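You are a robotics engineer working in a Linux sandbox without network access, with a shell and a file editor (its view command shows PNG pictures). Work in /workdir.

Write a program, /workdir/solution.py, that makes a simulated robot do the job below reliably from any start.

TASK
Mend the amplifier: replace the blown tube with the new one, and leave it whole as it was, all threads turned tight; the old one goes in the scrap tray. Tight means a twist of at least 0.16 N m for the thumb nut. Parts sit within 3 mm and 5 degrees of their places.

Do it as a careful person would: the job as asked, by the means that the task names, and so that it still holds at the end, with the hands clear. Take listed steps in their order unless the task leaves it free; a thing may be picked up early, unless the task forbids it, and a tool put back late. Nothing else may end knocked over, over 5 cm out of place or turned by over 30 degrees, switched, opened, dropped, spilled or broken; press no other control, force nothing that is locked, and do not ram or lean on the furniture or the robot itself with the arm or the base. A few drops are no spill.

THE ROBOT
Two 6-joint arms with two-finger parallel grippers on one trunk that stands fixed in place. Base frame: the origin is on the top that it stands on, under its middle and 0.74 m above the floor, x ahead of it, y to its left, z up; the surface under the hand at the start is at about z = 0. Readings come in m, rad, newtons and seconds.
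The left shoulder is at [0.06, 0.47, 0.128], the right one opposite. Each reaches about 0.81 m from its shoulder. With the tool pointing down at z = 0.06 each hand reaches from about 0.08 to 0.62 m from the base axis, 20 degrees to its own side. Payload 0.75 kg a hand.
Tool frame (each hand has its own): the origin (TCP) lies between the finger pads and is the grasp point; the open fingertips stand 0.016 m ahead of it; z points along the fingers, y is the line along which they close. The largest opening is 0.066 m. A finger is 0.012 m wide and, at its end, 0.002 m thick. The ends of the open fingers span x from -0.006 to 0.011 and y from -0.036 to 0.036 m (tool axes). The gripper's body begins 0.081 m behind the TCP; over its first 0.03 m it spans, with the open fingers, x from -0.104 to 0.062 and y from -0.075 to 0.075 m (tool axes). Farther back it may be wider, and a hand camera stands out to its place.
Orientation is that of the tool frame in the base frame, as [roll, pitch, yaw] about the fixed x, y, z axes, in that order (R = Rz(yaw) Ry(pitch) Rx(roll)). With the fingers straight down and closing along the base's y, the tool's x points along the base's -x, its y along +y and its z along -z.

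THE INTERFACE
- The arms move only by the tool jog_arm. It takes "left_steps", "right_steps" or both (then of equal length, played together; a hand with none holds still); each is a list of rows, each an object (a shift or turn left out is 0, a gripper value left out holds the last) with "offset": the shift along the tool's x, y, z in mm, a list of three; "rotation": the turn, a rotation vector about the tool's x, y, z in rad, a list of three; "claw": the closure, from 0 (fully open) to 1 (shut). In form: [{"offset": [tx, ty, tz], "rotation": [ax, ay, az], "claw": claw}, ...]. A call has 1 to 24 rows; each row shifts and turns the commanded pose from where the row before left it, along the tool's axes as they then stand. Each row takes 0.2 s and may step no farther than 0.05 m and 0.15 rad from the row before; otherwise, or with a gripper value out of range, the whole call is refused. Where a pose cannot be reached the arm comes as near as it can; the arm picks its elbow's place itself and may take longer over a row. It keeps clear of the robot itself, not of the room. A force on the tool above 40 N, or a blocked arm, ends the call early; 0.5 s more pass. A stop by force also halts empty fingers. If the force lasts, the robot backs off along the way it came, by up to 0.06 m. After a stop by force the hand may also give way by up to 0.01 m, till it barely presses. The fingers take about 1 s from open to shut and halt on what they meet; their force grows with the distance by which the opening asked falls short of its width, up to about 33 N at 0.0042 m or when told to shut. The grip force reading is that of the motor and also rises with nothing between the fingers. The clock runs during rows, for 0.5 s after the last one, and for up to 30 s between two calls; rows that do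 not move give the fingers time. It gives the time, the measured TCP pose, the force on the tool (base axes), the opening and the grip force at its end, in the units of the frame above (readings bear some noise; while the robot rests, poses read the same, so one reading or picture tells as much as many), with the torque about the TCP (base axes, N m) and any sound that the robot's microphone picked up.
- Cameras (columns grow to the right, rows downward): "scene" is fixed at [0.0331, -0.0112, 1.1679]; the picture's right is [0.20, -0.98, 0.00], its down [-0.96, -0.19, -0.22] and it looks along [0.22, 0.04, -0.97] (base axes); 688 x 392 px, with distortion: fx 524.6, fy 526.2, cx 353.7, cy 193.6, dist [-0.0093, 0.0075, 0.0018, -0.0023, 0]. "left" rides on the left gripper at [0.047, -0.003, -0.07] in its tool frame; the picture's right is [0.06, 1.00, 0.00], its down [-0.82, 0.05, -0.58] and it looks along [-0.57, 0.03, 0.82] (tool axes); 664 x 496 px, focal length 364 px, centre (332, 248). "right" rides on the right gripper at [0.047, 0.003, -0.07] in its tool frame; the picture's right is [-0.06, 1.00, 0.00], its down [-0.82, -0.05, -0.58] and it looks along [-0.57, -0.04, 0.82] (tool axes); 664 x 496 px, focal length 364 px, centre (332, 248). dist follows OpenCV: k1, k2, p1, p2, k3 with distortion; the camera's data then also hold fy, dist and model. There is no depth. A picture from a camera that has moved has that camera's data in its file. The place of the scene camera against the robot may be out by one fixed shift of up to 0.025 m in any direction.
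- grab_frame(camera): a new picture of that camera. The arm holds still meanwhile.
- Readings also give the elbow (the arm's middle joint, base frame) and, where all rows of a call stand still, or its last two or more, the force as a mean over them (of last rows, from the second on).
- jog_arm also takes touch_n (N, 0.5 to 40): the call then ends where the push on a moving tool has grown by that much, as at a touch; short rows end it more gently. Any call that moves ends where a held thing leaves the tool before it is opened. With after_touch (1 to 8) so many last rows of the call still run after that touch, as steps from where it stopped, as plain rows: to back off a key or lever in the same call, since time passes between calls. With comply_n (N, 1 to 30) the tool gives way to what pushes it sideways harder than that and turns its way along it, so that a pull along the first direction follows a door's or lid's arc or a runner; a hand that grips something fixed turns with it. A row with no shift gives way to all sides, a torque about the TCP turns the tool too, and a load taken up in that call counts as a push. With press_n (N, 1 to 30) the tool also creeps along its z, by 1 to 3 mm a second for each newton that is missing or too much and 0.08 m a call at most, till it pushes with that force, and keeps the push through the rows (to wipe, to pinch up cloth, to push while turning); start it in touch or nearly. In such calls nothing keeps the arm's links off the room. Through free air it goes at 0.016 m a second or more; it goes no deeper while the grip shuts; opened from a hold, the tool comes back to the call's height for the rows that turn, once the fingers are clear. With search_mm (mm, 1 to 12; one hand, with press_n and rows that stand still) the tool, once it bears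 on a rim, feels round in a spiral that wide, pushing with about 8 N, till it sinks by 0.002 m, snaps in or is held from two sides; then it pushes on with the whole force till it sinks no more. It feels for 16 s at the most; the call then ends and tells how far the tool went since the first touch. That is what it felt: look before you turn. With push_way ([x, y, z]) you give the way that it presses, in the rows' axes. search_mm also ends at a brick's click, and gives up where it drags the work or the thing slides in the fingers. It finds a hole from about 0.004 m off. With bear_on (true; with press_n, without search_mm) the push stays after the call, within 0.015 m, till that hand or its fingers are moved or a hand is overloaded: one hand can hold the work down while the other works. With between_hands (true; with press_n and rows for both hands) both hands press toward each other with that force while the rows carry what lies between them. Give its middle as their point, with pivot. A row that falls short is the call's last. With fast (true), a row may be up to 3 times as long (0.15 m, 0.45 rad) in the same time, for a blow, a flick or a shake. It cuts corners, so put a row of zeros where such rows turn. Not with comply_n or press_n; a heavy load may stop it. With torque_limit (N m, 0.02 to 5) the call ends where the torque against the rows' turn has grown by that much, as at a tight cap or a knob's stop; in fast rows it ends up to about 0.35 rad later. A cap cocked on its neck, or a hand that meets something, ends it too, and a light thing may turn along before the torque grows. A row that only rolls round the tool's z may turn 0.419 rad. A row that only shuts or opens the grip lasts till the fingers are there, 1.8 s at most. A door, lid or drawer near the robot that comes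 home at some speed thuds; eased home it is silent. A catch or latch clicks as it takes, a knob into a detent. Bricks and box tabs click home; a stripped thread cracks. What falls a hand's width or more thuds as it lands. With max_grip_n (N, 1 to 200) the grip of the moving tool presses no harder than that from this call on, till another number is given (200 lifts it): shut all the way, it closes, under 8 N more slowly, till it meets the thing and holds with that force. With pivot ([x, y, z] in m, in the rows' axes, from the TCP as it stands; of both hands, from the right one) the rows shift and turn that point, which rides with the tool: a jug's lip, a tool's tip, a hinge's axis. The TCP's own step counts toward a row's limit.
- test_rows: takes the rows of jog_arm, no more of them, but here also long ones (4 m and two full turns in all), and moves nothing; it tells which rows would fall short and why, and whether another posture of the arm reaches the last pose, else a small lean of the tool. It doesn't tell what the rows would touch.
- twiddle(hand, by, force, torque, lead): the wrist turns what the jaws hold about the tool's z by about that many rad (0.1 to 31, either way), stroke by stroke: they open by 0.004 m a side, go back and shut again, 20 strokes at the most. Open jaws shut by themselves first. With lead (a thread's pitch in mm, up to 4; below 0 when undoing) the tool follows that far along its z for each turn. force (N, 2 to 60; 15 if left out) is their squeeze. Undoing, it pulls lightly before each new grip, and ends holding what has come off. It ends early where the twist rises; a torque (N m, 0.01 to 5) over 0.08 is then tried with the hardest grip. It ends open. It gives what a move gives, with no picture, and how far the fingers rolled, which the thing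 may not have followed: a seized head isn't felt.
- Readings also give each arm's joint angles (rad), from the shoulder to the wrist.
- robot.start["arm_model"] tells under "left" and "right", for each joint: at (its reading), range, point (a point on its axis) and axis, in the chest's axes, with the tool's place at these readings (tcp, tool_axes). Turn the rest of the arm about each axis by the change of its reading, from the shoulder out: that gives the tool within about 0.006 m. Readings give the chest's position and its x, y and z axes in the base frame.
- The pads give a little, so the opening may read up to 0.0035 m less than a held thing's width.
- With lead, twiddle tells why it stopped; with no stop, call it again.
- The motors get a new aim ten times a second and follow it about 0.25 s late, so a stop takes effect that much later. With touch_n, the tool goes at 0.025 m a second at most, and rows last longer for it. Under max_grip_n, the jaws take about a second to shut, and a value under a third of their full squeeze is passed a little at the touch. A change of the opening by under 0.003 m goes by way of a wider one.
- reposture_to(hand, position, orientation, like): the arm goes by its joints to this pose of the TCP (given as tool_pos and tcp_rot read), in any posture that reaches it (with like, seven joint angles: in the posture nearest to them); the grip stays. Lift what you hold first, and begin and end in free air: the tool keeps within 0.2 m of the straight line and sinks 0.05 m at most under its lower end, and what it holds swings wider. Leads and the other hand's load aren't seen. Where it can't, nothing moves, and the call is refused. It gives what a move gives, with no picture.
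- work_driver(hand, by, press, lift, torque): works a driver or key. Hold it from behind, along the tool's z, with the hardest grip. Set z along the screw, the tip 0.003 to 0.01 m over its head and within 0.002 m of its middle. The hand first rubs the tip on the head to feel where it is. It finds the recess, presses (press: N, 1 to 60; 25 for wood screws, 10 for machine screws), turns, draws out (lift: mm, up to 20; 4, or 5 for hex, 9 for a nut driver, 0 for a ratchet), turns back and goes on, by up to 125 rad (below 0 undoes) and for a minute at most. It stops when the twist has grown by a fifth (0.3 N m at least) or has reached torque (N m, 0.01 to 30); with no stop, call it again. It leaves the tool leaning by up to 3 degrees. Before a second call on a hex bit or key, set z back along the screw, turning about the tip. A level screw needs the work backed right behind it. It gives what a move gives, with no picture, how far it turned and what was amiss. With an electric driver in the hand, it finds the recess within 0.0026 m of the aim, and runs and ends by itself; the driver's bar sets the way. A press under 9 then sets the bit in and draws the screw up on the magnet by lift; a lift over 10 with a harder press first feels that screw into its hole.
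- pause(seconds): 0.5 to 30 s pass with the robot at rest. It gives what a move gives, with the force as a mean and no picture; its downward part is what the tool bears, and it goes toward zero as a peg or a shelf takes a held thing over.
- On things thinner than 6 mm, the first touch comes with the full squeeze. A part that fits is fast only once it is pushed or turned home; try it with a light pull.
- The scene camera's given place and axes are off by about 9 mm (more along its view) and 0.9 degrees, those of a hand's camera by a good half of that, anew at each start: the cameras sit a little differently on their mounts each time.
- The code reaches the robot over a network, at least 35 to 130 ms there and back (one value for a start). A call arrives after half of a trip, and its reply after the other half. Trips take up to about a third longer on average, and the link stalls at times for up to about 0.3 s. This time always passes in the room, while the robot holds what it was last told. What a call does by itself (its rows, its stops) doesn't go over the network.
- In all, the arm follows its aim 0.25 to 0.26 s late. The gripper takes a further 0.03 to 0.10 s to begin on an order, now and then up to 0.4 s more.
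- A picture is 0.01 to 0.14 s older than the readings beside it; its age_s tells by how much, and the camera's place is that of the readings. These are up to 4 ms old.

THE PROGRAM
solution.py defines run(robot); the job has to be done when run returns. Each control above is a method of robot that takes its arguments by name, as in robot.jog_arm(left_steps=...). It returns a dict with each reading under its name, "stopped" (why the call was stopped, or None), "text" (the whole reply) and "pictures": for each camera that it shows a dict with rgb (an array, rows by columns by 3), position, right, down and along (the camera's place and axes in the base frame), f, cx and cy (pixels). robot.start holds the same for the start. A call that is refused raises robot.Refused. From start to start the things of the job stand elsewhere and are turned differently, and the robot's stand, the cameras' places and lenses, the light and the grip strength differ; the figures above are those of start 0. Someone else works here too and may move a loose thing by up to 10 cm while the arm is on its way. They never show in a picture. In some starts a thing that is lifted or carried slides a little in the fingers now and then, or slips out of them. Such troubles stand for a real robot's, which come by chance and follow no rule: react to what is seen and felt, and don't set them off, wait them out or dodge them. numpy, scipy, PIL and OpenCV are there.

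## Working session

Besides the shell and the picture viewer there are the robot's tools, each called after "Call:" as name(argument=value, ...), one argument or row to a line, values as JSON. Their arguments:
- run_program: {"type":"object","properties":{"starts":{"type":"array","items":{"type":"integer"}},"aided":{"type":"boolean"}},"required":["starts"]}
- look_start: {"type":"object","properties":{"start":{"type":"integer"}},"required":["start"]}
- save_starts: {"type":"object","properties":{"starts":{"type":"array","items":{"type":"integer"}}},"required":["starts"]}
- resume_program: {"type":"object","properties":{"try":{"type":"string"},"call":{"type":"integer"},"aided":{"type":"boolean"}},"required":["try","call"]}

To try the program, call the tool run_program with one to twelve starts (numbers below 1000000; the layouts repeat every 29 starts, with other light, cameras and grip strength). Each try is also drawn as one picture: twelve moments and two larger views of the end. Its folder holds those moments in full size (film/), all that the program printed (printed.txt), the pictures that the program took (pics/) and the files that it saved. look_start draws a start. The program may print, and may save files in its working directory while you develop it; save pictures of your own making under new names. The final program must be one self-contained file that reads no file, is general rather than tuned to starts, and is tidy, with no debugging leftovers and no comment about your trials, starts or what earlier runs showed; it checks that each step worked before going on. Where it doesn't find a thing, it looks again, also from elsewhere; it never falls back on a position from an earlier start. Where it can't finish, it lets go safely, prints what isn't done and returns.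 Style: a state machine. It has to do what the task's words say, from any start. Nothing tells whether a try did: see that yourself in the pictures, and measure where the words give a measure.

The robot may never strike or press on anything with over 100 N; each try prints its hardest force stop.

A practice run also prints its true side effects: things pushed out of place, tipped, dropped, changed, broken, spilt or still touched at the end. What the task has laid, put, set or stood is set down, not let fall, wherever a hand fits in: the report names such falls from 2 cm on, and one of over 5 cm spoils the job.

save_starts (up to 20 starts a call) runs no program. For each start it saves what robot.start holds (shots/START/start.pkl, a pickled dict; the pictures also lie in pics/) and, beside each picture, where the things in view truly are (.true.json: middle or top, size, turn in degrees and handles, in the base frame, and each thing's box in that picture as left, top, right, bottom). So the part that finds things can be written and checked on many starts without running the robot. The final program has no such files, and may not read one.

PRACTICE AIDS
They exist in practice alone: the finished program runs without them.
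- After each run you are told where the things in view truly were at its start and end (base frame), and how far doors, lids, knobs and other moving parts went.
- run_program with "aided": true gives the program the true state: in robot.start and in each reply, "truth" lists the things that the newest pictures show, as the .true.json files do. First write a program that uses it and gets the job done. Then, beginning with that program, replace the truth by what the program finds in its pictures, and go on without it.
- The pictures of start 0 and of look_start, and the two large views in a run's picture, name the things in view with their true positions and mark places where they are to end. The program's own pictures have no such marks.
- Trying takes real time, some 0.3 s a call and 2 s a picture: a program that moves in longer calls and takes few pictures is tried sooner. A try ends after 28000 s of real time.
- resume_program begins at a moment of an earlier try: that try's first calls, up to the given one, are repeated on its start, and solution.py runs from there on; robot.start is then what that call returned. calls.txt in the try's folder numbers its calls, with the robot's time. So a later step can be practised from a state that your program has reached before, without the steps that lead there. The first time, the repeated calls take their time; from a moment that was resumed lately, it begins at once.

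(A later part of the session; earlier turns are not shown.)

```bash
cd /workdir && cat src/60_bench.py src/70_moves.py
```

```text
# ---------------------------------------------------------------- the bench

class TableMap:
    """Where the table was seen bare, and where the leaflets stand."""

    PITCH = 2.5 * MM

    def __init__(self):
        self.grid = table_grid((-0.15, 0.7), (-0.7, 0.7), self.PITCH)
        self.bare, self.ever_bare, self.paper = np.zeros((3, *self.grid.shape[:2]), bool)

    def cells(self, points):
        return (points[..., :2] - self.grid[0, 0, :2]) / self.PITCH

    def read(self, layer, points):
        row, column = np.moveaxis(self.cells(points).round().clip(0, np.subtract(layer.shape, 1)).astype(int), -1, 0)
        return layer[row, column]

    def cover(self, solids, eye=100 * UP, margin=0):
        """The cells that these solids hide from an eye."""
        mask = np.zeros(self.bare.shape, np.uint8)
        for solid in solids:
            shadow = eye + (solid.points - eye) * eye[2] / np.maximum(eye[2] - solid.points[:, 2:], 0.02)
            paint_hull(mask, self.cells(shadow)[:, ::-1], margin + round(solid.radius / self.PITCH))
        return mask > 0

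    def room(self, free):
        """Each cell's distance from the nearest one that is not free."""
        return cv2.distanceTransform(free.astype(np.uint8), cv2.DIST_L2, 5) * self.PITCH

    def note(self, view, solids):
        eye, pixels = view.pose[:3, 3], view.project(self.grid)
        seen = view.shows(pixels) & (norm(self.grid - eye, axis=-1) < 3 * eye[2])
        green = seen & (sample(view.maps['green'], pixels) > 0.5)
        seen &= ~self.cover(solids, eye, 3)
        self.bare = green | self.bare & ~seen
        self.ever_bare |= green
        self.paper |= seen & (sample(view.maps['white'], pixels) > 0.5)

    def leaflet_room(self):
        """Each cell's distance from the leaflets and from the unknown at the map's rim."""
        paper = cv2.GaussianBlur((self.paper & ~self.ever_bare).astype(np.float32), (0, 0), 0.02 / self.PITCH) > 0.4
        _, patch, stats, _ = cv2.connectedComponentsWithStats(paper.astype(np.uint8))
        paper &= stats[patch, 4] > (0.08 / self.PITCH) ** 2
        return self.room(~paper & (abs(self.grid).max(2) < 0.64))


@functools.lru_cache
def hand_points(millimetres):
    """Points of the fingers at this opening, and of the skin of the gripper's body."""
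    body = filling(GRIPPER, 0.011)
    skin = np.min([solid.distance(body) for solid in GRIPPER], axis=0) > -5 * MM
    return filling(finger_solids(millimetres * MM, whole=True), 0.01), body[skin]


class Bench:
    """What is known of the things on the table, and the looks that keep it true."""

    def __init__(self, robot):
        self.robot, self.calibration, self.table = robot, Calibration(), TableMap()
        self.arms = self.left, self.right = [Arm(robot, side, self.calibration) for side in ('left', 'right')]
        self.nuts = [Nut(f'{arm.side} thumb nut', NUT, arm, NUT_SEATS[arm.side]) for arm in self.arms]
        self.cage = Cage('cage', CAGE, self.right, CAGE_SEAT)
        self.old = BlownTube('blown tube', TUBE, self.right, TUBE_SEAT)
        self.new = Tube('new tube', TUBE, self.right, TUBE_SEAT, seated=False)
        self.tray = Tray('scrap tray', TRAY, self.left, seated=False)
        self.tube_rest = Block('tube rest', TUBE_REST, self.left, seated=False)
        self.things = [*self.nuts, self.cage, self.old, self.new, self.tray, self.tube_rest]
        self.sighted = False

    @property
    def amplifier(self):
        return self.calibration.amplifier

    def other(self, arm):
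        return self.left if arm is self.right else self.right

    # ---- solids

    def fitted(self):
        """The loose things that now count as parts of the amplifier."""
        return [thing for thing in (*self.nuts, self.cage)
                if thing.seated and not thing.holder and (thing is self.cage or thing.tight)]

    def landmarks(self, without=None):
        """The amplifier as it now is, in its own frame."""
        parts = [solid for thing in self.fitted() if thing is not without for solid in placed(thing.solids, thing.local)]
        studs = [solid for nut in self.nuts if not nut.seated for solid in placed(STUD, nut.seat)]
        return CHASSIS + ([] if self.cage.near_seat(0.02, 0.03) else UNDER_CAGE) + studs + parts

    def loose(self, without=None):
        left_out = [without, *self.fitted()]
        if self.cage.near_seat(0.02, 0.03):
            left_out += [tube for tube in (self.old, self.new) if tube.seated]
        return [solid for thing in self.things if thing not in left_out and thing.local is not None
                for solid in thing.obstacle()]

    def solids(self, without=None):
        return placed(self.landmarks(without), self.amplifier) + TRUNK + self.loose(without)

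    def floor(self, point, without=None):
        """The height of what would bear a thing at this point: the deck, the tube rest or the table."""
        def over(solid, pose):
            return solid.distance(apply(inv(pose), point * [1, 1, 0] + UP * solid.middle[2])) < 0

        rest = self.tube_rest
        on_rest = rest is not without and rest.local is not None and over(TUBE_REST[0], rest.pose)
        return np.maximum(DECK * over(CHASSIS[0], self.amplifier), TUBE_REST_TOP * on_rest)

    # ---- looks

    def align(self, view, camera, least_score=0.5):
        """Correct the calibration by the amplifier's outline; camera(x) is the camera's pose."""
        others = placed(TRUNK + self.loose(), inv(self.amplifier))
        view.exact = self.calibration.update(
            view, self.landmarks(), lambda x: inv(flat_pose(*x[:3])) @ camera(x), least_score, others=others)
        view.pose = camera(self.calibration.x)

    def seek(self, view, camera):
        """Seek the amplifier anew.  The things beside it stay where they are."""
        before = self.calibration.x.copy(), self.calibration.cov.copy()
        beside = [(thing, thing.pose) for thing in self.things
                  if thing.local is not None and not thing.holder and self.floor(thing.centre) < DECK]
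        for pose in amplifier_guesses(view, self.landmarks()):
            self.calibration.set_amplifier(pose, 0.02)
            self.align(view, camera, 0.6)
            if view.exact:
                self.sighted = True
                break
            self.calibration.x, self.calibration.cov = map(np.copy, before)
        for thing, pose in beside:
            thing.pose = pose

    def take_in(self, view, camera, seek):
        if self.sighted:
            self.align(view, camera)
        if seek and not view.exact:
            self.seek(view, camera)

    def look(self, arm, at_other_hand=False, seek=False):
        """A picture of a hand's camera."""
        view = arm.view_of(self.robot.grab_frame(camera=arm.side)['pictures'][arm.side])
        view.hidden = view.cover(placed(finger_solids(arm.width, whole=True), arm.pose)
                                 + ([] if at_other_hand else self.other(arm).solids()), 4)
        self.take_in(view, lambda x: arm.forward(arm.joints + arm.offsets(x)) @ arm.mount(x), seek)
        if self.sighted and not seek:
            self.table.note(view, self.solids() + self.other(arm).solids())
        return view

    def overview(self, seek=False):
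        """A picture of the scene camera, which the trunk helps to place as long as the amplifier cannot."""
        view = View(self.robot.grab_frame(camera='scene')['pictures']['scene'])
        stated, arms = view.pose, self.left.solids() + self.right.solids()

        def camera(x):
            return stated @ step_pose(x[self.calibration.index['scene']])

        view.pose = camera(self.calibration.x)
        view.hidden = view.cover(arms, 5)
        if not self.sighted:
            self.calibration.update(view, TRUNK, camera, 0.55)
            view.pose = camera(self.calibration.x)
        self.take_in(view, camera, seek)
        if view.exact and not seek:
            self.table.note(view, self.solids() + arms)
        return view

    def guesses(self, thing, views, others, within):
        """Poses in which the thing would explain patches of its colour, the likeliest first."""
        warm = ('brass', 'yellow', 'wood')
        alike = [s for s in others if s.colour not in ('red', 'wood') and (s.colour in warm) == (thing.COLOUR in warm)]
        size = norm(thing.points - thing.middle, axis=1).max()
        shifts = table_grid((-0.5, 0.51), (-0.5, 0.51), 1 / 16).reshape(-1, 3) * size
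        found = []
        for view in views:
            mask = (view.maps[thing.COLOUR] > 0.5) & (view.hidden + view.cover(alike, 2) == 0)
            mask = cv2.morphologyEx(mask.astype(np.uint8), cv2.MORPH_OPEN, np.ones((3, 3)))
            for (area, pixel), floor in itertools.product(blobs(mask, 12)[:30], (0, TUBE_REST_TOP, DECK)):
                at = view.on_plane(pixel, floor + thing.middle[2])
                share = area * (norm(at - view.pose[:3, 3]) / size / view.focal) ** 2
                strayed = thing.local is not None and norm((at - thing.centre)[:2]) > within + size / 2
                if strayed or not (0.15 < share < 4 and -0.15 < at[0] < 0.56 and abs(at[1]) < 0.56):
                    continue
                near = [s for s in others if s.distance(at) < size + 0.1]
                for rest in thing.RESTS:
                    height = floor + (rest @ thing.middle)[2] - (thing.points @ rest[2]).min()
                    centre = view.on_plane(pixel, height)
                    borne = self.floor(centre + shifts, thing) == floor
                    if borne.any():
                        pose = frame(rest, centre - rest @ thing.middle)
                        merit = merits(views, thing.solids, pose, shifts[borne], near)
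                        found.append((merit.max() + 0.05 * (rest[2, 2] > 0.99), shifted(pose, shifts[borne][merit.argmax()])))
        return [pose for merit, pose in sorted(found, key=lambda guess: -guess[0])[:6] if merit > 0.2]

    def stands_out(self, thing, pose, view, others):
        """Whether most of the thing is in the picture, with the table or known things round it."""
        solids, scale = placed(thing.solids, pose), view.focal / norm(pose[:3, 3] - view.pose[:3, 3])
        ring = view.cover(solids, int(3 + 0.012 * scale)) > view.cover(solids, int(1 + 4 * MM * scale)) + view.hidden
        return (view.share(apply(pose, thing.points)) > 0.5 and ring.any()
                and np.maximum(view.maps['green'], view.cover(others, 1))[ring].mean() > 0.6)

    def locate(self, thing, views, within=0.0):
        """Find a thing at rest where it was, or within this distance of there."""
        others, found = self.solids(thing), []

        def weigh(guess, moved, askew=False):
            flat, shown = thing.settled(guess), views
            start, turns = (guess, (6 + 8 * askew,) * 3) if askew or flat is None else (flat, (1, 1, 6))
            if len(views) > 3:
                shown = sorted(views, key=lambda view: view.merits(thing.solids, start, np.zeros((1, 3)), others))[-3:]
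            fit = fit_thing(shown, thing.solids, start, turns, (4, 4, 2), others)
            if (fit.score < thing.LEAST_SCORE or fit.merit < 0.2 + 0.1 * moved or fit.count < 12
                    or not thing.resembles(shown[-1], fit.pose)):
                return
            if not moved or (min(s.distance(apply(fit.pose, thing.middle)) for s in others) > -4 * MM
                             and any(self.stands_out(thing, fit.pose, view, others) for view in shown)):
                favour = -0.12 if askew else 0.1 * (start[2, 2] > 0.99)
                found.append((fit.score + fit.merit + favour - 0.12 * moved, fit, moved))
                found.sort(key=lambda entry: -entry[0])

        if thing.local is not None:
            weigh(thing.pose, False)
            for twin in thing.twins(thing.pose):
                weigh(twin, True)
        if within and not any(fit.score > 0.8 for _, fit, _ in found):
            for guess in self.guesses(thing, views, others, within):
                weigh(guess, True)
        if within and found and found[0][1].score < 0.75:
            weigh(found[0][1].pose, found[0][2], askew=True)
        if found:
            _, fit, moved = found[0]
            thing.pose = fit.pose
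            thing.study(views, moved)
        return bool(found)

    def gauge(self, thing, views, sideways=0.7):
        """Measure how a held thing sits in the fingers, between which it may have slid or turned."""
        hand, others, found = thing.holder.pose, self.solids(thing), []
        pads = np.array([3, 0, 8]) * MM
        for swing, slide, wide in ((0, 0, 1), (0, 0, 2.5), (0, 10, 2), (14, 0, 2), (-14, 0, 2),
                                   (28, 0, 2), (-28, 0, 2), (0, 22, 2)):
            slid = drawn_up(hand, -slide * MM) @ swung(thing.centred(), (0, swing * DEG, 0), pads)
            guess = slid if wide > 1 else thing.pose
            fit = fit_thing(views, thing.solids, guess, (1 + wide, 3.5 * wide, 1 + wide),
                            (sideways + 2 * wide, sideways, sideways + 2 * wide), others, hand, tries=round(3 * wide))
            found.append((fit.score + fit.merit - 0.05 * wide - 0.002 * (abs(swing) + 2 * slide), fit))
            if fit.score > 0.8:
                break
        fit = max(found, key=lambda entry: entry[0])[1]
        if fit.score < thing.LEAST_SCORE or fit.count < 12:
            return False
        thing.pose = fit.pose
        thing.study(views, moved=False)
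        return True

    # ---- room

    def clearance(self, arm, without=None, width=None, load=None, beside=None):
        """A function that tells, for a pose of the hand, how far the arm stays from all else.

        beside are solids that stand in for the other arm.
        """
        solids = self.solids(without) + (self.other(arm).solids() if beside is None else beside)
        fingers, body = hand_points(round((width or arm.width) / MM))
        tips = np.vstack([fingers, apply(load.local, load.points)]) if load else fingers
        allowance = np.r_[np.full(len(tips), 6 * MM), np.zeros(len(body)), np.full(6, -0.04)]
        allowance[:len(fingers)] *= ramp(fingers[:, 2], -0.04, 0)
        clutter = np.r_[np.zeros(len(tips)), np.full(len(body) + 6, 0.024)]
        hand, table, leaflets = np.vstack([fingers, body]), self.table, self.table.leaflet_room()

        def room(pose):
            points = np.vstack([apply(pose, tips), apply(pose, body), np.linspace(*arm.links(arm.inverse(pose))[1:], 6)])
            least = np.minimum(points[:, 2] - clutter * ~table.read(table.ever_bare, points),
                               np.maximum(table.read(leaflets, points), points[:, 2] - 0.27))
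            for solid in solids:
                near = ((points - solid.middle) ** 2).sum(1) < (solid.size + 0.07) ** 2
                least[near] = np.minimum(least[near], solid.distance(points[near]))
            return min((least + allowance).min(), arm.own_room(pose, hand))
        return room

    def spots(self, thing, roomy):
        """Poses in which a held thing can stand free on the table or the deck, the handiest or the roomiest first."""
        handy, wanted, worth = ((0.3, 0.46), 0.07, 0.6) if roomy else ((0.24, thing.REACH), thing.ROOM, 0.25)
        table, (body, *rest) = self.table, self.solids(thing)
        deck = table.room(table.cover([body])) > 4 * MM
        taken = table.cover(rest) | table.cover(self.loose(thing), margin=8)
        room = table.room((table.bare & ~table.cover([body], margin=1) | deck) & ~taken)
        stride, yaws = (6, circle(12)) if thing is self.cage else (2, [0.0])
        cells = table.grid[::stride, ::stride][room[::stride, ::stride] > 0.015]
        cells[:, 2] = self.floor(cells)
        reaches = [norm(cells[:, :2] - arm.shoulder[:2], axis=1) for arm in (thing.arm, thing.holder)]
        effort = (norm(cells - thing.pose[:3, 3], axis=1) + 0.5 * reaches[0] * (thing is self.cage)
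                  + 3 * sum(abs(reach - reach.clip(*handy)) for reach in reaches)
                  + 0.4 * ramp(norm(cells, axis=1), 0.15, 0.09))
        costs = []
        for yaw in yaws:
            least = table.read(room, cells[:, None] + apply(flat_pose(0, 0, yaw), thing.points)).min(1)
            costs.append(np.where(least > 7 * MM, effort + 0.05 * abs(yaw) - worth * ramp(least, 0, wanted), np.inf))
        costs, apart = np.array(costs), 0.012
        while np.isfinite(costs).any():
            k, i = np.unravel_index(costs.argmin(), costs.shape)
            yield flat_pose(*cells[i, :2], yaws[k], cells[i, 2])
            costs[k, norm(cells - cells[i], axis=1) < apart] = np.inf
            apart = min(apart + 1 * MM, 0.05)


# ---------------------------------------------------------------- ways

class Pilot:
    """Takes the hands about the bench without touching anything."""

    BARE, SNUG, AMPLE = 3 * MM, 8 * MM, 22 * MM

    def __init__(self, bench):
        self.bench = bench

    def room_down_to(self, arm, pose, room):
        """The room that the hand has as it comes down to this pose; none if it cannot."""
        if min(arm.leeway(pose), arm.leeway(drawn_up(pose, 0.015))) < 0.01:
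            return 0.0
        there = room(pose)
        return min(there, room(arm.leaned(drawn_up(pose, 0.06)))) if there > self.BARE else there

    def allows(self, arm, pose, room):
        return self.room_down_to(arm, pose, room) > self.SNUG

    def ways(self, arm, goal, passable):
        """Lists of poses by which to reach the goal: none, then ever higher ones, then any."""
        yield []
        ends, lowest = (arm.pose, goal), max(arm.pose[2, 3], goal[2, 3])
        for reach, height in itertools.product((1.0, 0.33), np.arange(lowest, max(lowest + 0.01, 0.4), 0.025)):
            lifted = [raised(pose, height - pose[2, 3]) for pose in ends]
            drawn_in = [arm.drawn_in(pose, reach) for pose in lifted]
            yield [lifted[0], *drawn_in, lifted[1]]
        shifts = sorted(np.random.default_rng(0).uniform((-0.16, -0.16, 0), 0.16, (120, 3)), key=norm)
        exits = [[shifted(end, shift) for shift in shifts if passable([end, arm.leaned(shifted(end, shift))])]
                 for end in ends]
        yield from itertools.product(*(poses[::1 + len(poses) // 14] for poses in exits))

    def travel(self, arm, goal):
        room = self.bench.clearance(arm, arm.held, load=arm.held)
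        if room(goal) < 0:
            raise Trouble(f'the {arm.side} hand has no room where it should go')
        ends = [(pose[:3, 3], min(room(pose), self.AMPLE) - 3 * MM) for pose in (arm.pose, goal)]

        def clear(pose):
            need = min(self.AMPLE, *(margin + 0.12 * norm(pose[:2, 3] - at[:2]) for at, margin in ends))
            return arm.leeway(pose, arm.PASSABLE) > -0.04 and room(pose) >= need

        def passable(poses):
            joints = [arm.inverse(pose) for pose in poses]
            return all(clear(pose) for a, b in zip(joints, joints[1:]) for pose in arm.between(a, b, 0.02)[1:])

        for way in self.ways(arm, goal, passable):
            poses = [arm.pose, *map(arm.leaned, way), goal]
            if passable(poses):
                for before, pose in zip(poses, poses[1:]):
                    if norm(pose - before) > 1e-3:
                        arm.move(pose, 0.025 if arm.held else 0.04)
                return
        raise Trouble(f'the {arm.side} hand has no free way')

    def stow(self, arm):
        """Bring a hand back in front of its own base."""
        rest = hand_pose((0.22, arm.shoulder[1], 0.28), 0)
        if norm(arm.miss(rest)) > 0.04:
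            self.travel(arm, rest)

    def go(self, arm, pose):
        if not self.bench.other(arm).held:
            self.stow(self.bench.other(arm))
        self.travel(arm, arm.leaned(pose))

    def vantage(self, point, arms, target=None, distance=0.2, dislike=lambda heading: 0):
        """An arm, and a pose from which its camera has a point in plain sight."""
        aim = frame(None, (distance * math.sin(18 * DEG) - 0.047, 0, 0.069 - distance * math.cos(18 * DEG)))
        options = []
        for arm, heading, tilt in itertools.product(arms, circle(18), (-15, 0, 15, 30, 45)):
            pose = hand_pose(point, heading, tilt * DEG) @ aim
            if arm.leeway(pose) > 0.03:
                effort = abs(arm.inverse(pose) - arm.joints) @ [0.5, 0.5, 0.3, 0.1, 0.1, 0.1]
                options.append((effort + abs(tilt - 15) / 30 + dislike(heading), arm, pose))
        busy = [solid for arm in self.bench.arms if arm not in arms for solid in arm.solids()]
        rooms = {arm: self.bench.clearance(arm, beside=busy) for arm in arms}
        solids = self.bench.solids(target) + busy
        for _, arm, pose in sorted(options, key=lambda option: option[0]):
            eye = (pose @ arm.mount())[:3, 3]
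            if not any(s.blocks(eye, point[None], 0.9)[0] for s in solids) and rooms[arm](pose) > self.AMPLE:
                return arm, pose
        return None, None

    def look_at(self, point, **wishes):
        """A picture of a point by an empty hand, or None if neither can get it."""
        arm, pose = self.vantage(point, [arm for arm in self.bench.arms if not arm.held], **wishes)
        if arm is None:
            return None
        self.go(arm, pose)
        if arm.width < 0.055:
            arm.open()
        return self.bench.look(arm)
```

```bash
cd /workdir && sed -n 1,330p src/80_job.py
```

```text
# ---------------------------------------------------------------- the job

class Job:
    """The state machine.  Each state is a method that returns the next one."""

    MOST_VISITS, MOST_TROUBLES = 20, 25
    TIGHT_TWIST = 0.22      # N m, as a mean over the last steps of the turn; 0.16 is asked
    STRAY = 0.12            # how far a loose thing may have been moved

    def __init__(self, robot):
        self.robot, self.bench = robot, Bench(robot)
        self.pilot = Pilot(self.bench)
        self.state, self.thing, self.surveyed = self.survey, None, False
        self.visits, self.setbacks = collections.Counter(), collections.Counter()
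        self.troubles = []

    def step(self):
        self.visits[self.task] += 1
        try:
            if self.state != self.choose and self.tries >= self.MOST_VISITS:
                self.troubles.append(f'the step {self.state.__name__} keeps failing')
                self.state = self.give_up
            self.state = self.state()
        except (Trouble, self.robot.Refused) as trouble:
            self.troubles.append(str(trouble))
            self.setbacks[self.task] += 1
            if self.thing:
                self.thing.mishaps += 1
            self.state = self.recover if len(self.troubles) < self.MOST_TROUBLES else self.give_up

    @property
    def task(self):
        return self.state.__name__, self.thing

    @property
    def tries(self):
        """How often this state has run for this thing before."""
        return self.visits[self.task] - 1

    def select(self, plans, complaint):
        """The first plan, or a later one if this state has met trouble with this thing before."""
        chosen = list(itertools.islice(plans, 1 + 2 * (self.setbacks[self.task] % 4)))
        if not chosen:
            raise Trouble(complaint)
        return chosen[-1]

    # ---- what to do next

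    def pending(self):
        """What is left to do, in order, as (thing, what it needs)."""
        bench = self.bench
        work = []
        if not bench.new.seated:
            work = [(thing, 'taking off') for thing in (*bench.nuts, bench.cage) if not thing.parked]
            # A fallen nut that no hand could get at waits till the cage is off.
            work.sort(key=lambda job: not job[0].seated and self.setbacks['pick', job[0]] > 0)
        if not bench.tray.contains(bench.old):
            work.append((bench.old, 'scrapping'))
        for thing in (bench.new, bench.cage, *bench.nuts[::-1]):
            if thing.holder or not thing.done:
                work.append((thing, 'fitting'))
        return work

    def choose(self):
        bench = self.bench
        if not self.surveyed:
            return self.survey
        self.thing = next((thing for thing in (bench.new, bench.tray) if thing.local is None), None)
        if self.thing:
            return self.find
        work = self.pending()
        if not work:
            return self.finish
        self.thing, need = next((job for job in work if job[0].holder), work[0])
        thing = self.thing
        if thing.holder:
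            if thing.mishaps > 2 or not thing.sure:
                return self.set_aside
            if need == 'scrapping':
                return self.hand_over if next(self.tray_plans(), None) is None else self.scrap
            if need == 'fitting' and self.can_fit(thing.holder, inv(thing.local)):
                return {Nut: self.start_nut, Tube: self.plug_in, Cage: self.fit_cage}[type(thing)]
            return self.hand_over if thing is bench.new and not lengthwise(thing.local) else self.set_aside
        if not thing.sure:
            return self.find
        if thing in bench.nuts and thing.seated:
            if need == 'taking off':
                return self.undo_nut if thing.to_undo > 0.11 else self.lift_nut
            return self.wind_nut if thing.to_wind > 0.11 else self.tighten_nut
        return self.pick

    def can_fit(self, arm, grasp):
        """Whether this arm, with this grasp, can put the thing in its place."""
        thing = self.thing
        seat = thing.seat_for(grasp)
        if arm is not thing.arm or seat is None:
            return False
        return arm.leeway(raised(self.bench.amplifier @ seat @ grasp, thing.ENTRY)) > -0.03

    # ---- looking

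    def sight(self):
        """Seek the amplifier with the free hands' cameras, from high over the bench."""
        free = [arm for arm in self.bench.arms[::-1] if not arm.held]
        for share, arm in itertools.product((1.0, 0.6, 0.2), free):
            y = share * arm.shoulder[1]
            self.pilot.go(arm, hand_pose((0.22, y, 0.33), -np.sign(y) * math.pi / 2))
            if self.bench.look(arm, seek=True).exact:
                return
        raise Trouble('the amplifier is not in sight')

    def survey(self):
        """Find the amplifier, calibrate both arms on it and note the tray and the new tube."""
        bench, views = self.bench, []
        bench.sighted = False
        if self.tries or not bench.overview(seek=True).exact:
            self.sight()
        for arm, side in ((bench.right, -1), (bench.left, 1)):
            arm.see_fingers(arm.view_of(self.robot.grab_frame(camera=arm.side)['pictures'][arm.side]))
            for heading in (0, 1.6, 3.0):
                place = apply(bench.amplifier, (0.04, 0.03 + 0.07 * side, 0.27))
                self.pilot.go(arm, hand_pose(place, -side * heading, -0.25))
                views.append(bench.look(arm))
            if sum(view.exact for view in views[-3:]) < 2:
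                raise Trouble(f'the {arm.side} camera does not find the amplifier')
        self.pilot.stow(bench.left)
        views = [view for view in (*views, bench.overview()) if view.exact]
        for thing in (bench.tray, bench.tube_rest, bench.new):
            bench.locate(thing, views, math.inf)
        for nut in bench.nuts:
            if norm(nut.arm.outward(nut.pose)) > norm(bench.other(nut.arm).outward(nut.pose)) + 0.15:
                nut.leave_to(bench.other(nut.arm))
        self.surveyed = True
        return self.choose

    def sweep(self, thing):
        """Pictures that may show a thing: the scene camera's, then the hands' from place to place."""
        bench = self.bench
        for arm in bench.arms:
            self.pilot.stow(arm)
        last = bench.amplifier[:3, 3] if thing.local is None else thing.centre
        yield bench.overview()
        for point in sorted(table_grid((0, 0.5), (-0.4, 0.45), 0.16).reshape(-1, 3), key=lambda p: norm(p - last)):
            view = self.pilot.look_at(point + UP * (bench.floor(point) + 0.02), target=thing, distance=0.33)
            if view:
                yield view

    def inspect(self, thing):
        """Look at a thing from near by and from several sides, till its pose is sure."""
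        views, headings = [], []

        def dislike(heading):
            return sum(3 * ramp(abs(wrap(heading - used)), 2.0, 0) for used in headings)

        for _ in range(5):
            view = self.pilot.look_at(thing.centre, target=thing, distance=thing.SIGHT, dislike=dislike)
            if not view:
                break
            headings.append(bearing(view.pose[:3, 2]))
            if self.bench.locate(thing, views[-1:] + [view], 0.02 if views else self.STRAY):
                views.append(view)
            if len(headings) > len(views) + 1 or len(views) > 1 and (thing is not self.bench.new or thing.marked):
                break
        for neighbour in (self.bench.tray, self.bench.tube_rest):
            if views and (neighbour.local is None or 0 < norm(neighbour.centre - thing.centre) < 0.15):
                self.bench.locate(neighbour, views, self.STRAY)
        return len(views) > 1

    def find(self):
        thing = self.thing
        thing.sure = thing.local is not None and self.inspect(thing) or any(
            self.bench.locate(thing, [view], math.inf) and self.inspect(thing) for view in self.sweep(thing))
        if not thing.sure:
            raise Trouble(f'the {thing.name} is nowhere to be seen')
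        return self.choose

    # ---- carrying

    def grasp_plans(self):
        """Arms and grasps that get at the thing, first those that serve to fit it; narrow ones only in need."""
        thing, arms, options = self.thing, self.bench.arms, []
        for arm, (cost, grasp) in itertools.product(arms, thing.grasps(thing.pose)):
            turning = norm(turn_of(inv(arm.pose) @ thing.pose @ grasp))
            detour = (arm is thing.arm) == (thing is self.bench.new and crosswise(grasp))
            options.append((cost + 0.3 * turning + 10 * (not self.can_fit(arm, grasp)) + 2 * detour, arm, grasp))
        rooms = {arm: self.bench.clearance(arm, thing, thing.gape, beside=[]) for arm in arms}
        options.sort(key=lambda option: option[0])
        narrow, roomy = [], False
        for _, arm, grasp in options:
            room = self.pilot.room_down_to(arm, thing.pose @ grasp, rooms[arm])
            if room > Pilot.SNUG:
                roomy = True
                yield arm, grasp
            elif room > Pilot.BARE:
                narrow.append((room, arm, grasp))
        if thing.mishaps and not roomy:
            yield from (option[1:] for option in sorted(narrow, key=lambda option: -option[0]))

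    def pick(self):
        bench, thing = self.bench, self.thing
        if thing.mishaps and not thing.seated and not self.inspect(thing):
            return self.find
        arm, grasp = self.select(self.grasp_plans(), f'no hand can get at the {thing.name}')
        planned = thing.pose @ grasp
        top = apply(thing.pose, thing.points)[:, 2].max()
        lookout = backed(planned, 0.045 * ramp(-planned[2, 0], 0.4, 0.7))   # a low camera would look over the thing
        arm.open(thing.gape)
        self.pilot.go(arm, drawn_up(lookout, top + 0.04 - lookout[2, 3]))
        thing.sure = bench.locate(thing, [bench.look(arm)], self.STRAY * (not thing.seated))
        change = pose_step(inv(planned) @ thing.pose @ grasp)
        if not thing.sure or norm(change[3:]) > 8 * MM or norm(change[:3]) > 12 * DEG:
            thing.sure &= norm(change[3:]) < 15 * MM
            self.setbacks[self.task] += self.tries > 1
            return self.choose
        pose = thing.pose @ grasp
        arm.settle(arm.leaned(drawn_up(pose, top + 0.02 - pose[2, 3])), 2 * MM, tries=2)
        arm.settle(pose, 1 * MM, tries=3)
        if norm(arm.miss(pose)) > 5 * MM:
            raise Trouble(f'the hand does not get down to the {thing.name}')
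        arm.grip()
        if thing.askew(grasp):
            thing.pose, thing.sure = thing.stood(thing.pose), False
        if abs(arm.width - thing.WIDTH) > (4 if thing.sure else 12) * MM:
            thing.sure = False
            raise Trouble(f'the fingers did not get the {thing.name}')
        lift = 0.11 if thing is bench.cage and bench.floor(thing.centre) else 0.028
        del self.visits[self.task], self.setbacks[self.task]
        thing.hand_to(arm)
        arm.lag.doubt(0.008)
        arm.move(arm.leaned(drawn_up(pose, 0.018)), 4 * MM, free=False)
        arm.move(arm.leaned(drawn_up(pose, lift)), 0.012)
        if thing.sure:
            self.gauge()
        return self.choose

    def gauge(self, watcher=None):
        """Measure how the thing sits in the hand, if need be with the other hand's camera too."""
        views = [self.bench.look(arm) for arm in (self.thing.holder, watcher) if arm]
        if not self.bench.gauge(self.thing, views):
            raise Trouble(f'the {self.thing.name} cannot be made out in the hand')

    def watch(self, point):
        """The free hand, its camera set on a point of the amplifier from the front left; or None."""
        amplifier = self.bench.amplifier
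        view = self.pilot.look_at(apply(amplifier, point), target=self.thing,
                                  dislike=lambda heading: 2 * abs(wrap(heading - bearing(amplifier[:, 0]) + 0.8)))
        return view and self.bench.other(self.thing.holder)

    def hand_for(self, goal):
        """The hand's pose that holds the thing at a pose in the amplifier's frame."""
        return self.bench.amplifier @ goal @ inv(self.thing.local)

    def steady(self, goal, within, watcher=None):
        """Hold the thing at a pose in the amplifier's frame, correcting by sight."""
        thing, arm = self.thing, self.thing.holder
        for _ in range(4):
            arm.settle(self.hand_for(goal), 0.8 * within, thing.local[:3, 3])
            self.gauge(watcher)
            leaning = norm(turn_between(thing.pose[:3, 2], (self.bench.amplifier @ goal)[:3, 2]))
            if thing.offset(goal)[0] < within and leaning < 2 * DEG:
                break

    def let_go(self, height):
        """Open, withdraw and see where the thing has come to rest."""
        thing, arm = self.thing, self.thing.holder
        arm.open(thing.OPENING)
        arm.rise(height, 0.012)
        thing.sure = self.bench.locate(thing, [self.bench.look(arm)], 0.03 * (not thing.sure))

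    def spot_plans(self):
        """Free places, in the amplifier's frame, at which a hand can get a better hold of the thing later."""
        bench, thing, arm = self.bench, self.thing, self.thing.holder
        rooms = {hand: bench.clearance(hand, thing, thing.OPENING, beside=[]) for hand in bench.arms}
        held = inv(thing.local)
        rest = thing.rest_for(held)
        if crosswise(held):
            later = [(hand, grasp) for _, grasp in thing.grasps(rest) for hand in bench.arms
                     if not thing.askew(grasp) and thing.rest_for(grasp)[2, 2] > rest[2, 2] + 0.5]
        else:
            later = [(thing.arm, grasp) for cost, grasp in thing.grasps(np.eye(4))
                     if cost < 0.5 and self.can_fit(thing.arm, grasp)]
        unready = rest[2, 2] < 0.99 or not thing.sure
        strays = [level(way) * 0.01 for way in circle(4)] if unready else [np.zeros(3)]

        def suits(pose):
            return self.pilot.allows(arm, raised(pose, 3 * MM) @ held, rooms[arm]) and (not later or any(
                all(self.pilot.allows(hand, shifted(pose, stray) @ grasp, rooms[hand]) for stray in strays)
                for hand, grasp in later))

        for spot in bench.spots(thing, roomy=unready):
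            poses = [spun(spot, yaw) @ rest for yaw in circle(1 if thing is bench.cage else 24)]
            poses.sort(key=lambda pose: norm(arm.inverse(pose @ held) - arm.joints))
            yield from (inv(bench.amplifier) @ pose for pose in itertools.islice(filter(suits, poses), 1))

    def set_aside(self):
        """Stand the held thing on a free spot."""
        thing, arm = self.thing, self.thing.holder
        self.bench.overview()
        spot = self.select(self.spot_plans(), f'there is no free place for the {thing.name}')
        self.pilot.go(arm, self.hand_for(raised(spot, 0.03)))
        if thing.sure and thing.mishaps < 5 and self.bench.gauge(thing, [self.bench.look(arm)]):
            self.steady(raised(spot, 7 * MM), 2.5 * MM)
            arm.lower(self.hand_for(raised(spot, 7 * MM)), 0.022)
        else:
            arm.lower(arm.pose, arm.pose[2, 3] - spot[2, 3])
        self.let_go(0.05)
        thing.parked = thing.sure and thing.upright
        if thing is self.bench.new:
            thing.sure &= thing.marked
        return self.choose

    # ---- tubes

    def meeting_plans(self):
        """Poses of the holding hand, high over the bench, and grasps by which the other can take the tube."""
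        bench, tube, giver = self.bench, self.thing, self.thing.holder
        taker, room = bench.other(giver), bench.clearance(giver, tube, tube.OPENING, tube, beside=[])

        def way_out(pose):
            return [backed(pose, distance) for distance in (0, 0.035, 0.07)]

        def reaches(arm, pose):
            return all(arm.leeway(step) > 0.15 for step in way_out(pose))

        options = []
        for x, y, z, way, lean, spin in itertools.product(
                (0.16, 0.22, 0.28), (-0.06, 0, 0.06), (0.2, 0.27), (-0.5, 0, 0.5), (0.55, 0.8, 1.05), circle(12)):
            axis = level(bearing(taker.shoulder - giver.shoulder) + way + math.pi / 2)
            pose = spun(frame(turn(axis * lean * (1 if crosswise(tube.local) else -1)), (x, y, z)), spin) @ inv(tube.local)
            if reaches(giver, pose):
```

```bash
cd /workdir && sed -n 331,620p src/80_job.py; cat tools/ed.py; cat tools/build
```

```text
                options.append((3 * z + pose[2, 2] + abs(way) / 2 + abs(lean - 0.8) + abs(x - 0.22) + abs(y), pose))
        options.sort(key=lambda option: option[0])
        for grasp in tube.second_grasps():
            poses = (pose for _, pose in options if reaches(taker, pose @ tube.local @ grasp)
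                     and min(map(room, way_out(pose))) > Pilot.AMPLE)
            for pose in itertools.islice(poses, 0, 15, 5):
                near = bench.clearance(taker, tube, tube.OPENING, beside=giver.solids(pose))
                if min(map(near, way_out(pose @ tube.local @ grasp))) > 0.012:
                    yield pose, grasp

    def hand_over(self):
        """Pass the tube to the other hand, which takes it by its other end."""
        bench, tube, giver = self.bench, self.thing, self.thing.holder
        taker = bench.other(giver)
        if not tube.marked:
            tube.local = spun(tube.local, bearing((inv(tube.local) @ giver.mount())[:3, 3]))
        pose, grasp = self.select(self.meeting_plans(), f'the hands cannot pass the {tube.name}')
        self.pilot.go(giver, pose)
        self.gauge()
        taker.open(tube.OPENING)
        self.pilot.travel(taker, backed(tube.pose @ grasp, 0.07))
        for distance in (0.048, 0):
            if not bench.gauge(tube, [bench.look(taker, at_other_hand=True)], sideways=4):
                raise Trouble(f'the {taker.side} camera does not find the {tube.name}')
            taker.settle(backed(tube.pose @ grasp, distance), 1.5 * MM, tries=2)
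        taker.grip()
        leaving = giver if abs(taker.width - tube.WIDTH) < 4 * MM else taker
        tube.hand_to(bench.other(leaving))
        leaving.open(tube.OPENING)
        leaving.move(backed(leaving.pose, 0.06), 0.012)
        self.gauge()
        return self.choose

    def tray_plans(self):
        """Poses, in the amplifier's frame, in which the held tube lies nearly flat in the tray."""
        bench, tube, arm = self.bench, self.thing, self.thing.holder
        room, held = bench.clearance(arm, tube, tube.OPENING, tube, beside=[]), inv(tube.local)
        options = []
        for heading, slope, spin in itertools.product(circle(24), range(0, 46, 3), (0, math.pi)):
            pose = spun(flat_pose(0, 0, heading) @ frame(turn([0, (slope - 90) * DEG, 0])), spin - heading_of(held))
            pose = shifted(pose, -apply(pose, tube.middle))
            pose = raised(pose, TRAY_FLOOR - apply(pose, tube.points)[:, 2].min())
            options += [(slope / 10 + abs(math.sin(heading)) + abs(ahead) / 30 + spin / 10,
                         bench.tray.pose @ shifted(pose, level(heading) * ahead * MM)) for ahead in (0, 10, 20, -10)]
        for _, pose in sorted(options, key=lambda option: option[0]):
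            if self.pilot.allows(arm, pose @ held, room):
                yield inv(bench.amplifier) @ pose

    def scrap(self):
        """Lay the blown tube in the tray, while the other hand's camera watches."""
        bench, tube, arm = self.bench, self.thing, self.thing.holder
        scene, complaint = bench.overview(), 'the hand cannot get into the scrap tray'
        for thing in (bench.tray, bench.new):
            bench.locate(thing, [scene], self.STRAY)
        place, planned = self.select(self.tray_plans(), complaint), bench.tray.centre
        self.pilot.go(arm, self.hand_for(raised(place, 0.06)))
        view = self.pilot.look_at(planned, target=bench.tray, distance=Tray.SIGHT) or bench.look(arm)
        if not bench.locate(bench.tray, [view], self.STRAY) and view.share(corners(bench.tray.obstacle())) > 0.5:
            bench.tray.local = None
            raise Trouble('the scrap tray is not in sight')
        if norm(bench.tray.centre - planned) > 0.015:
            return self.choose
        self.gauge()
        pose = self.hand_for(raised(self.select(self.tray_plans(), complaint), 7 * MM))
        arm.settle(pose, 3 * MM, tries=2)
        arm.lower(pose, 0.022)
        arm.open(arm.width + 8 * MM)
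        arm.rise(0.09)
        self.pilot.stow(bench.other(arm))
        self.pilot.stow(arm)
        lying = turn_between(tube.pose[:3, 2], tube.pose[:3, 2] * [1, 1, 0])
        tube.pose = swung(tube.pose, lying, apply(tube.pose, UP * 0.012))
        tube.sure = bench.locate(tube, [bench.overview()], 0.05)
        return self.choose

    def plug_in(self):
        """Press the new tube into its socket, red stripe to red mark.  The other hand watches later tries."""
        tube, arm = self.thing, self.thing.holder
        if not tube.near_seat(0.012, 0.05):
            self.pilot.go(arm, self.hand_for(raised(tube.seat, 0.045)))
            tube.marked = False
            self.gauge()
            if not self.can_fit(arm, inv(tube.local)):
                return self.choose
        over = raised(shifted(tube.seat, self.grope()), tube.ENTRY)
        watcher = self.watch((-0.02, 0, DECK + 0.04)) if self.tries > 1 else None
        self.steady(over, 0.8 * MM, watcher)
        arm.sounds = ''
        arm.lower(self.hand_for(over), tube.ENTRY + 0.008)
        if self.tries and not tube.near_seat(4 * MM, 8 * MM):
            arm.press(12, search_mm=3)
            self.gauge(watcher)
        for force in (12, 18):
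            if tube.near_seat(4 * MM, 8 * MM) and 'snap' not in arm.sounds:
                arm.press(force)
        self.gauge(watcher)
        if tube.seated:
            self.let_go(0.045)
        else:
            arm.move(raised(arm.pose, 0.012), 4 * MM, free=False)
        return self.choose

    # ---- cage

    def fit_cage(self):
        """Lower the cage over the tubes till the studs come through its flange."""
        cage, arm = self.thing, self.thing.holder
        if not cage.near_seat(0.012, 0.12):
            self.pilot.go(arm, self.hand_for(raised(cage.seat, 0.11)))
        watcher = self.watch((-0.02, 0.1, DECK + 0.02))
        if cage.offset(cage.seat)[1] > 0.06:
            self.steady(raised(cage.seat, 0.1), 3 * MM, watcher)
        over = raised(shifted(cage.seat, self.grope()), cage.ENTRY)
        self.steady(over, 1 * MM, watcher)
        arm.lower(self.hand_for(over), cage.ENTRY + 0.01)
        self.gauge(watcher)
        if cage.seated:
            self.let_go(0.05)
        else:
            arm.move(self.hand_for(over), 4 * MM, free=False)
        return self.choose

    def grope(self):
        """A small shift that differs from try to try."""
        return level(2.4 * self.tries) * 0.7 * MM * math.sqrt(max(self.tries - 1, 0))

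    # ---- thumb nuts

    def straddle(self, deeper=0.0):
        """Put the open fingers round the nut on its stud, leaning away from the cage."""
        bench, nut, arm = self.bench, self.thing, self.thing.arm
        grasps = (nut.grasp(nut.heading, tilt) for tilt in range(nut.tilt, 30))
        grasp = next((grasp for grasp in grasps if self.can_fit(arm, grasp)), None)
        if grasp is None:
            raise Trouble(f'the {nut.name} is out of reach')

        def pose():
            return frame((bench.amplifier @ nut.seat)[:3, :3], nut.pose[:3, 3]) @ grasp

        if norm(arm.miss(pose())) > 0.015:
            arm.open(nut.OPENING)
            self.pilot.go(arm, raised(pose(), 0.03))
        nut.sure = bench.locate(nut, [bench.look(arm)])
        if not nut.seated:
            raise Trouble(f'the {nut.name} is not on its stud')
        gap = nut.offset(nut.seat)[1]
        seen = THREAD_TURNS - gap / THREAD_PITCH
        nut.turns = np.clip(nut.turns, seen - 2, seen + 2)
        arm.settle(raised(pose(), -np.clip(gap, 0, deeper)), 1 * MM, tries=3)
        return arm

    def spin(self, turns, squeeze):
        """Turn the nut on or back by this much, in six strokes at most; stop if the hand creeps off it."""
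        nut, arm, way = self.thing, self.thing.arm, np.sign(turns)
        goal, roll = nut.turns + turns, 0.0
        for _ in range(6):
            angle = np.clip((goal - nut.turns) * math.tau, -2 * nut.swing, 2 * nut.swing)
            arm.stroke(way * nut.swing - angle - roll, angle, squeeze)
            roll, made = way * nut.swing, angle / math.tau * (arm.width > nut.WIDTH / 2)
            nut.turns, nut.pose = nut.turns + made, raised(nut.pose, -made * THREAD_PITCH)
            if abs(goal - nut.turns) < 0.1 or not made or arm.pose[2, 3] - nut.pose[2, 3] > 26.5 * MM:
                break
        arm.play([arm.opening(nut.OPENING)] + arm.roll_rows(-roll))

    def undo_nut(self):
        """Break the nut loose and turn it back, but not off the end of its thread."""
        nut = self.thing
        self.straddle()
        if nut.tight:
            nut.tight = False
            self.spin(-3 / 8, HARD)
        else:
            self.spin(-nut.to_undo, LIGHT)
        return self.choose

    def lift_nut(self):
        """A last, short stroke and a light pull: the nut comes along, or needs more."""
        nut, arm = self.thing, self.straddle()
        arm.stroke(nut.swing, -nut.swing, FIRM)
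        arm.grip()
        start = arm.pose
        nut.hand_to(arm)
        for height in (4 * MM, 8 * MM, 12 * MM):
            arm.move(raised(start, height), 4 * MM, free=False)
            if arm.miss(raised(start, height))[2] > (4.5 * MM if arm.force[2] < -6 else 7 * MM):
                break
        if self.bench.gauge(nut, [self.bench.look(arm)]) and not nut.near_seat(8 * MM, 0.01):
            nut.turns = 0
            arm.rise(0.015)
        else:
            arm.move(start, 4 * MM, free=False)
            arm.open(nut.OPENING)
        return self.choose

    def start_nut(self):
        """Set the held nut on its stud and turn it into the thread."""
        nut, arm = self.thing, self.thing.holder
        seat = nut.seat_for(inv(nut.local))
        if not nut.near_seat(0.012, 0.04):
            self.pilot.go(arm, self.hand_for(raised(seat, 0.03)))
            self.gauge()
        over = raised(shifted(seat, self.grope()), nut.ENTRY)
        self.steady(over, 0.9 * MM)
        arm.lower(self.hand_for(over), 0.02)
        self.gauge()
        if nut.near_seat(2.5 * MM, 7.8 * MM):
            nut.hand_to(None)
            nut.turns = nut.swing / math.tau
            arm.play([dict(claw=1.0)] + arm.roll_rows(nut.swing), max_grip_n=LIGHT)
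            arm.open(nut.OPENING)
            arm.play(arm.roll_rows(-nut.swing))
        else:
            arm.move(self.hand_for(over), 4 * MM, free=False)
        return self.choose

    def wind_nut(self):
        """Turn the nut down to a little short of the flange."""
        self.straddle(deeper=1 * MM)
        self.spin(self.thing.to_wind, LIGHT)
        return self.choose

    def tighten_nut(self):
        """Turn on in small steps with a hard grip till the twist is well over what is asked."""
        nut, arm = self.thing, self.straddle()
        arm.stroke(-nut.swing, 0, HARD)
        start, twists, most, turned = arm.pose, [0.0] * 8, 0.0, 0.0
        while turned < 2 * nut.swing and most < self.TIGHT_TWIST and norm(arm.miss(start)) < 5 * MM:
            angle = 0.1 if twists[-1] < 0.1 else 0.03
            arm.play(arm.roll_rows(angle) + [{}] * 2)
            twists.append(arm.twist)
            most, turned = max(most, np.mean(twists[-8:])), turned + angle
        arm.open(nut.OPENING)
        arm.play(arm.roll_rows(nut.swing - turned))
        arm.rise(0.03, 0.01)
        nut.sure = self.bench.locate(nut, [self.bench.look(arm)])
        nut.tight = most > 0.9 * self.TIGHT_TWIST and nut.near_seat(3 * MM, 2.5 * MM)
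        return self.choose

    # ---- endings

    def withdraw(self, arm):
        """Lift a hand out of whatever it is in, letting go of all but a thing that it carries."""
        if not arm.held or arm.held.seated:
            arm.open(max(arm.width, min(arm.width + 0.012, 0.04)))
        if arm.pose[2, 3] < 0.22:
            arm.rise(0.04, 0.008)

    def recover(self):
        """Free the hands and make sure that the amplifier is where it is taken to be."""
        bench = self.bench
        for arm in bench.arms:
            self.withdraw(arm)
        if self.surveyed:
            bench.calibration.set_amplifier(bench.amplifier, 2 * MM)
            if not (bench.overview(seek=True).exact or any(bench.look(arm).exact for arm in bench.arms)):
                self.sight()
        return self.choose

    def finish(self):
        for arm in self.bench.arms:
            self.pilot.stow(arm)
        print('The amplifier is mended and the blown tube is in the scrap tray.')

    def give_up(self):
        """Put down what is held, clear the hands and tell what is not done."""
        for arm in self.bench.arms:
            try:
                if arm.held:
                    arm.lower(arm.pose, arm.pose[2, 3])
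                    arm.open(arm.held.OPENING)
                self.withdraw(arm)
                self.pilot.stow(arm)
            except (Trouble, self.robot.Refused) as trouble:
                print(f'The {arm.side} hand could not be cleared: {trouble}.')
        print(f'Stopped because {self.troubles[-1]}.')
        for thing, need in self.pending():
            print(f'Not done: {need} the {thing.name}.')


def run(robot):
    job = Job(robot)
    while job.state:
        job.step()
def sub(p,*pairs):
    p='/workdir/src/'+[f for f in __import__('os').listdir('/workdir/src') if f.startswith(p)][0] if '/' not in p else p
    s=open(p).read()
    for a,b in zip(pairs[::2],pairs[1::2]):
        assert a in s,(p,a)
        s=s.replace(a,b)
    open(p,'w').write(s)
def cut(p,a,b,new):
    p='/workdir/src/'+[f for f in __import__('os').listdir('/workdir/src') if f.startswith(p)][0] if '/' not in p else p
    s=open(p).read(); i=s.index(a); j=s.index(b,i) if b else len(s); open(p,'w').write(s[:i]+new+s[j:])
#!/usr/bin/env python3
# build [final] | build [RUN CALL] [-x 'python code'] : dev build
import sys,glob,pickle,base64,py_compile
a=sys.argv[1:]; s=''.join(open(f).read() for f in sorted(glob.glob('/workdir/src/*.py')))
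if a!=['final']:
    if '-x' in a: i=a.index('-x'); s+='\n'+a[i+1]+'\n'; a=a[:i]
    if a:
        S=[x for x in pickle.load(open(glob.glob(f'/workdir/runs/{a[0]}')[0]+'/dev.pkl','rb'))['snaps'] if x[0]==int(a[1])][0]; print(S[:2]); s+=f"SNAP='{base64.b64encode(S[2]).decode()}'\n"
    s+=open('/workdir/exp/dev.py').read()
open('/workdir/solution.py','w').write(s); py_compile.compile('/workdir/solution.py',doraise=True)
```

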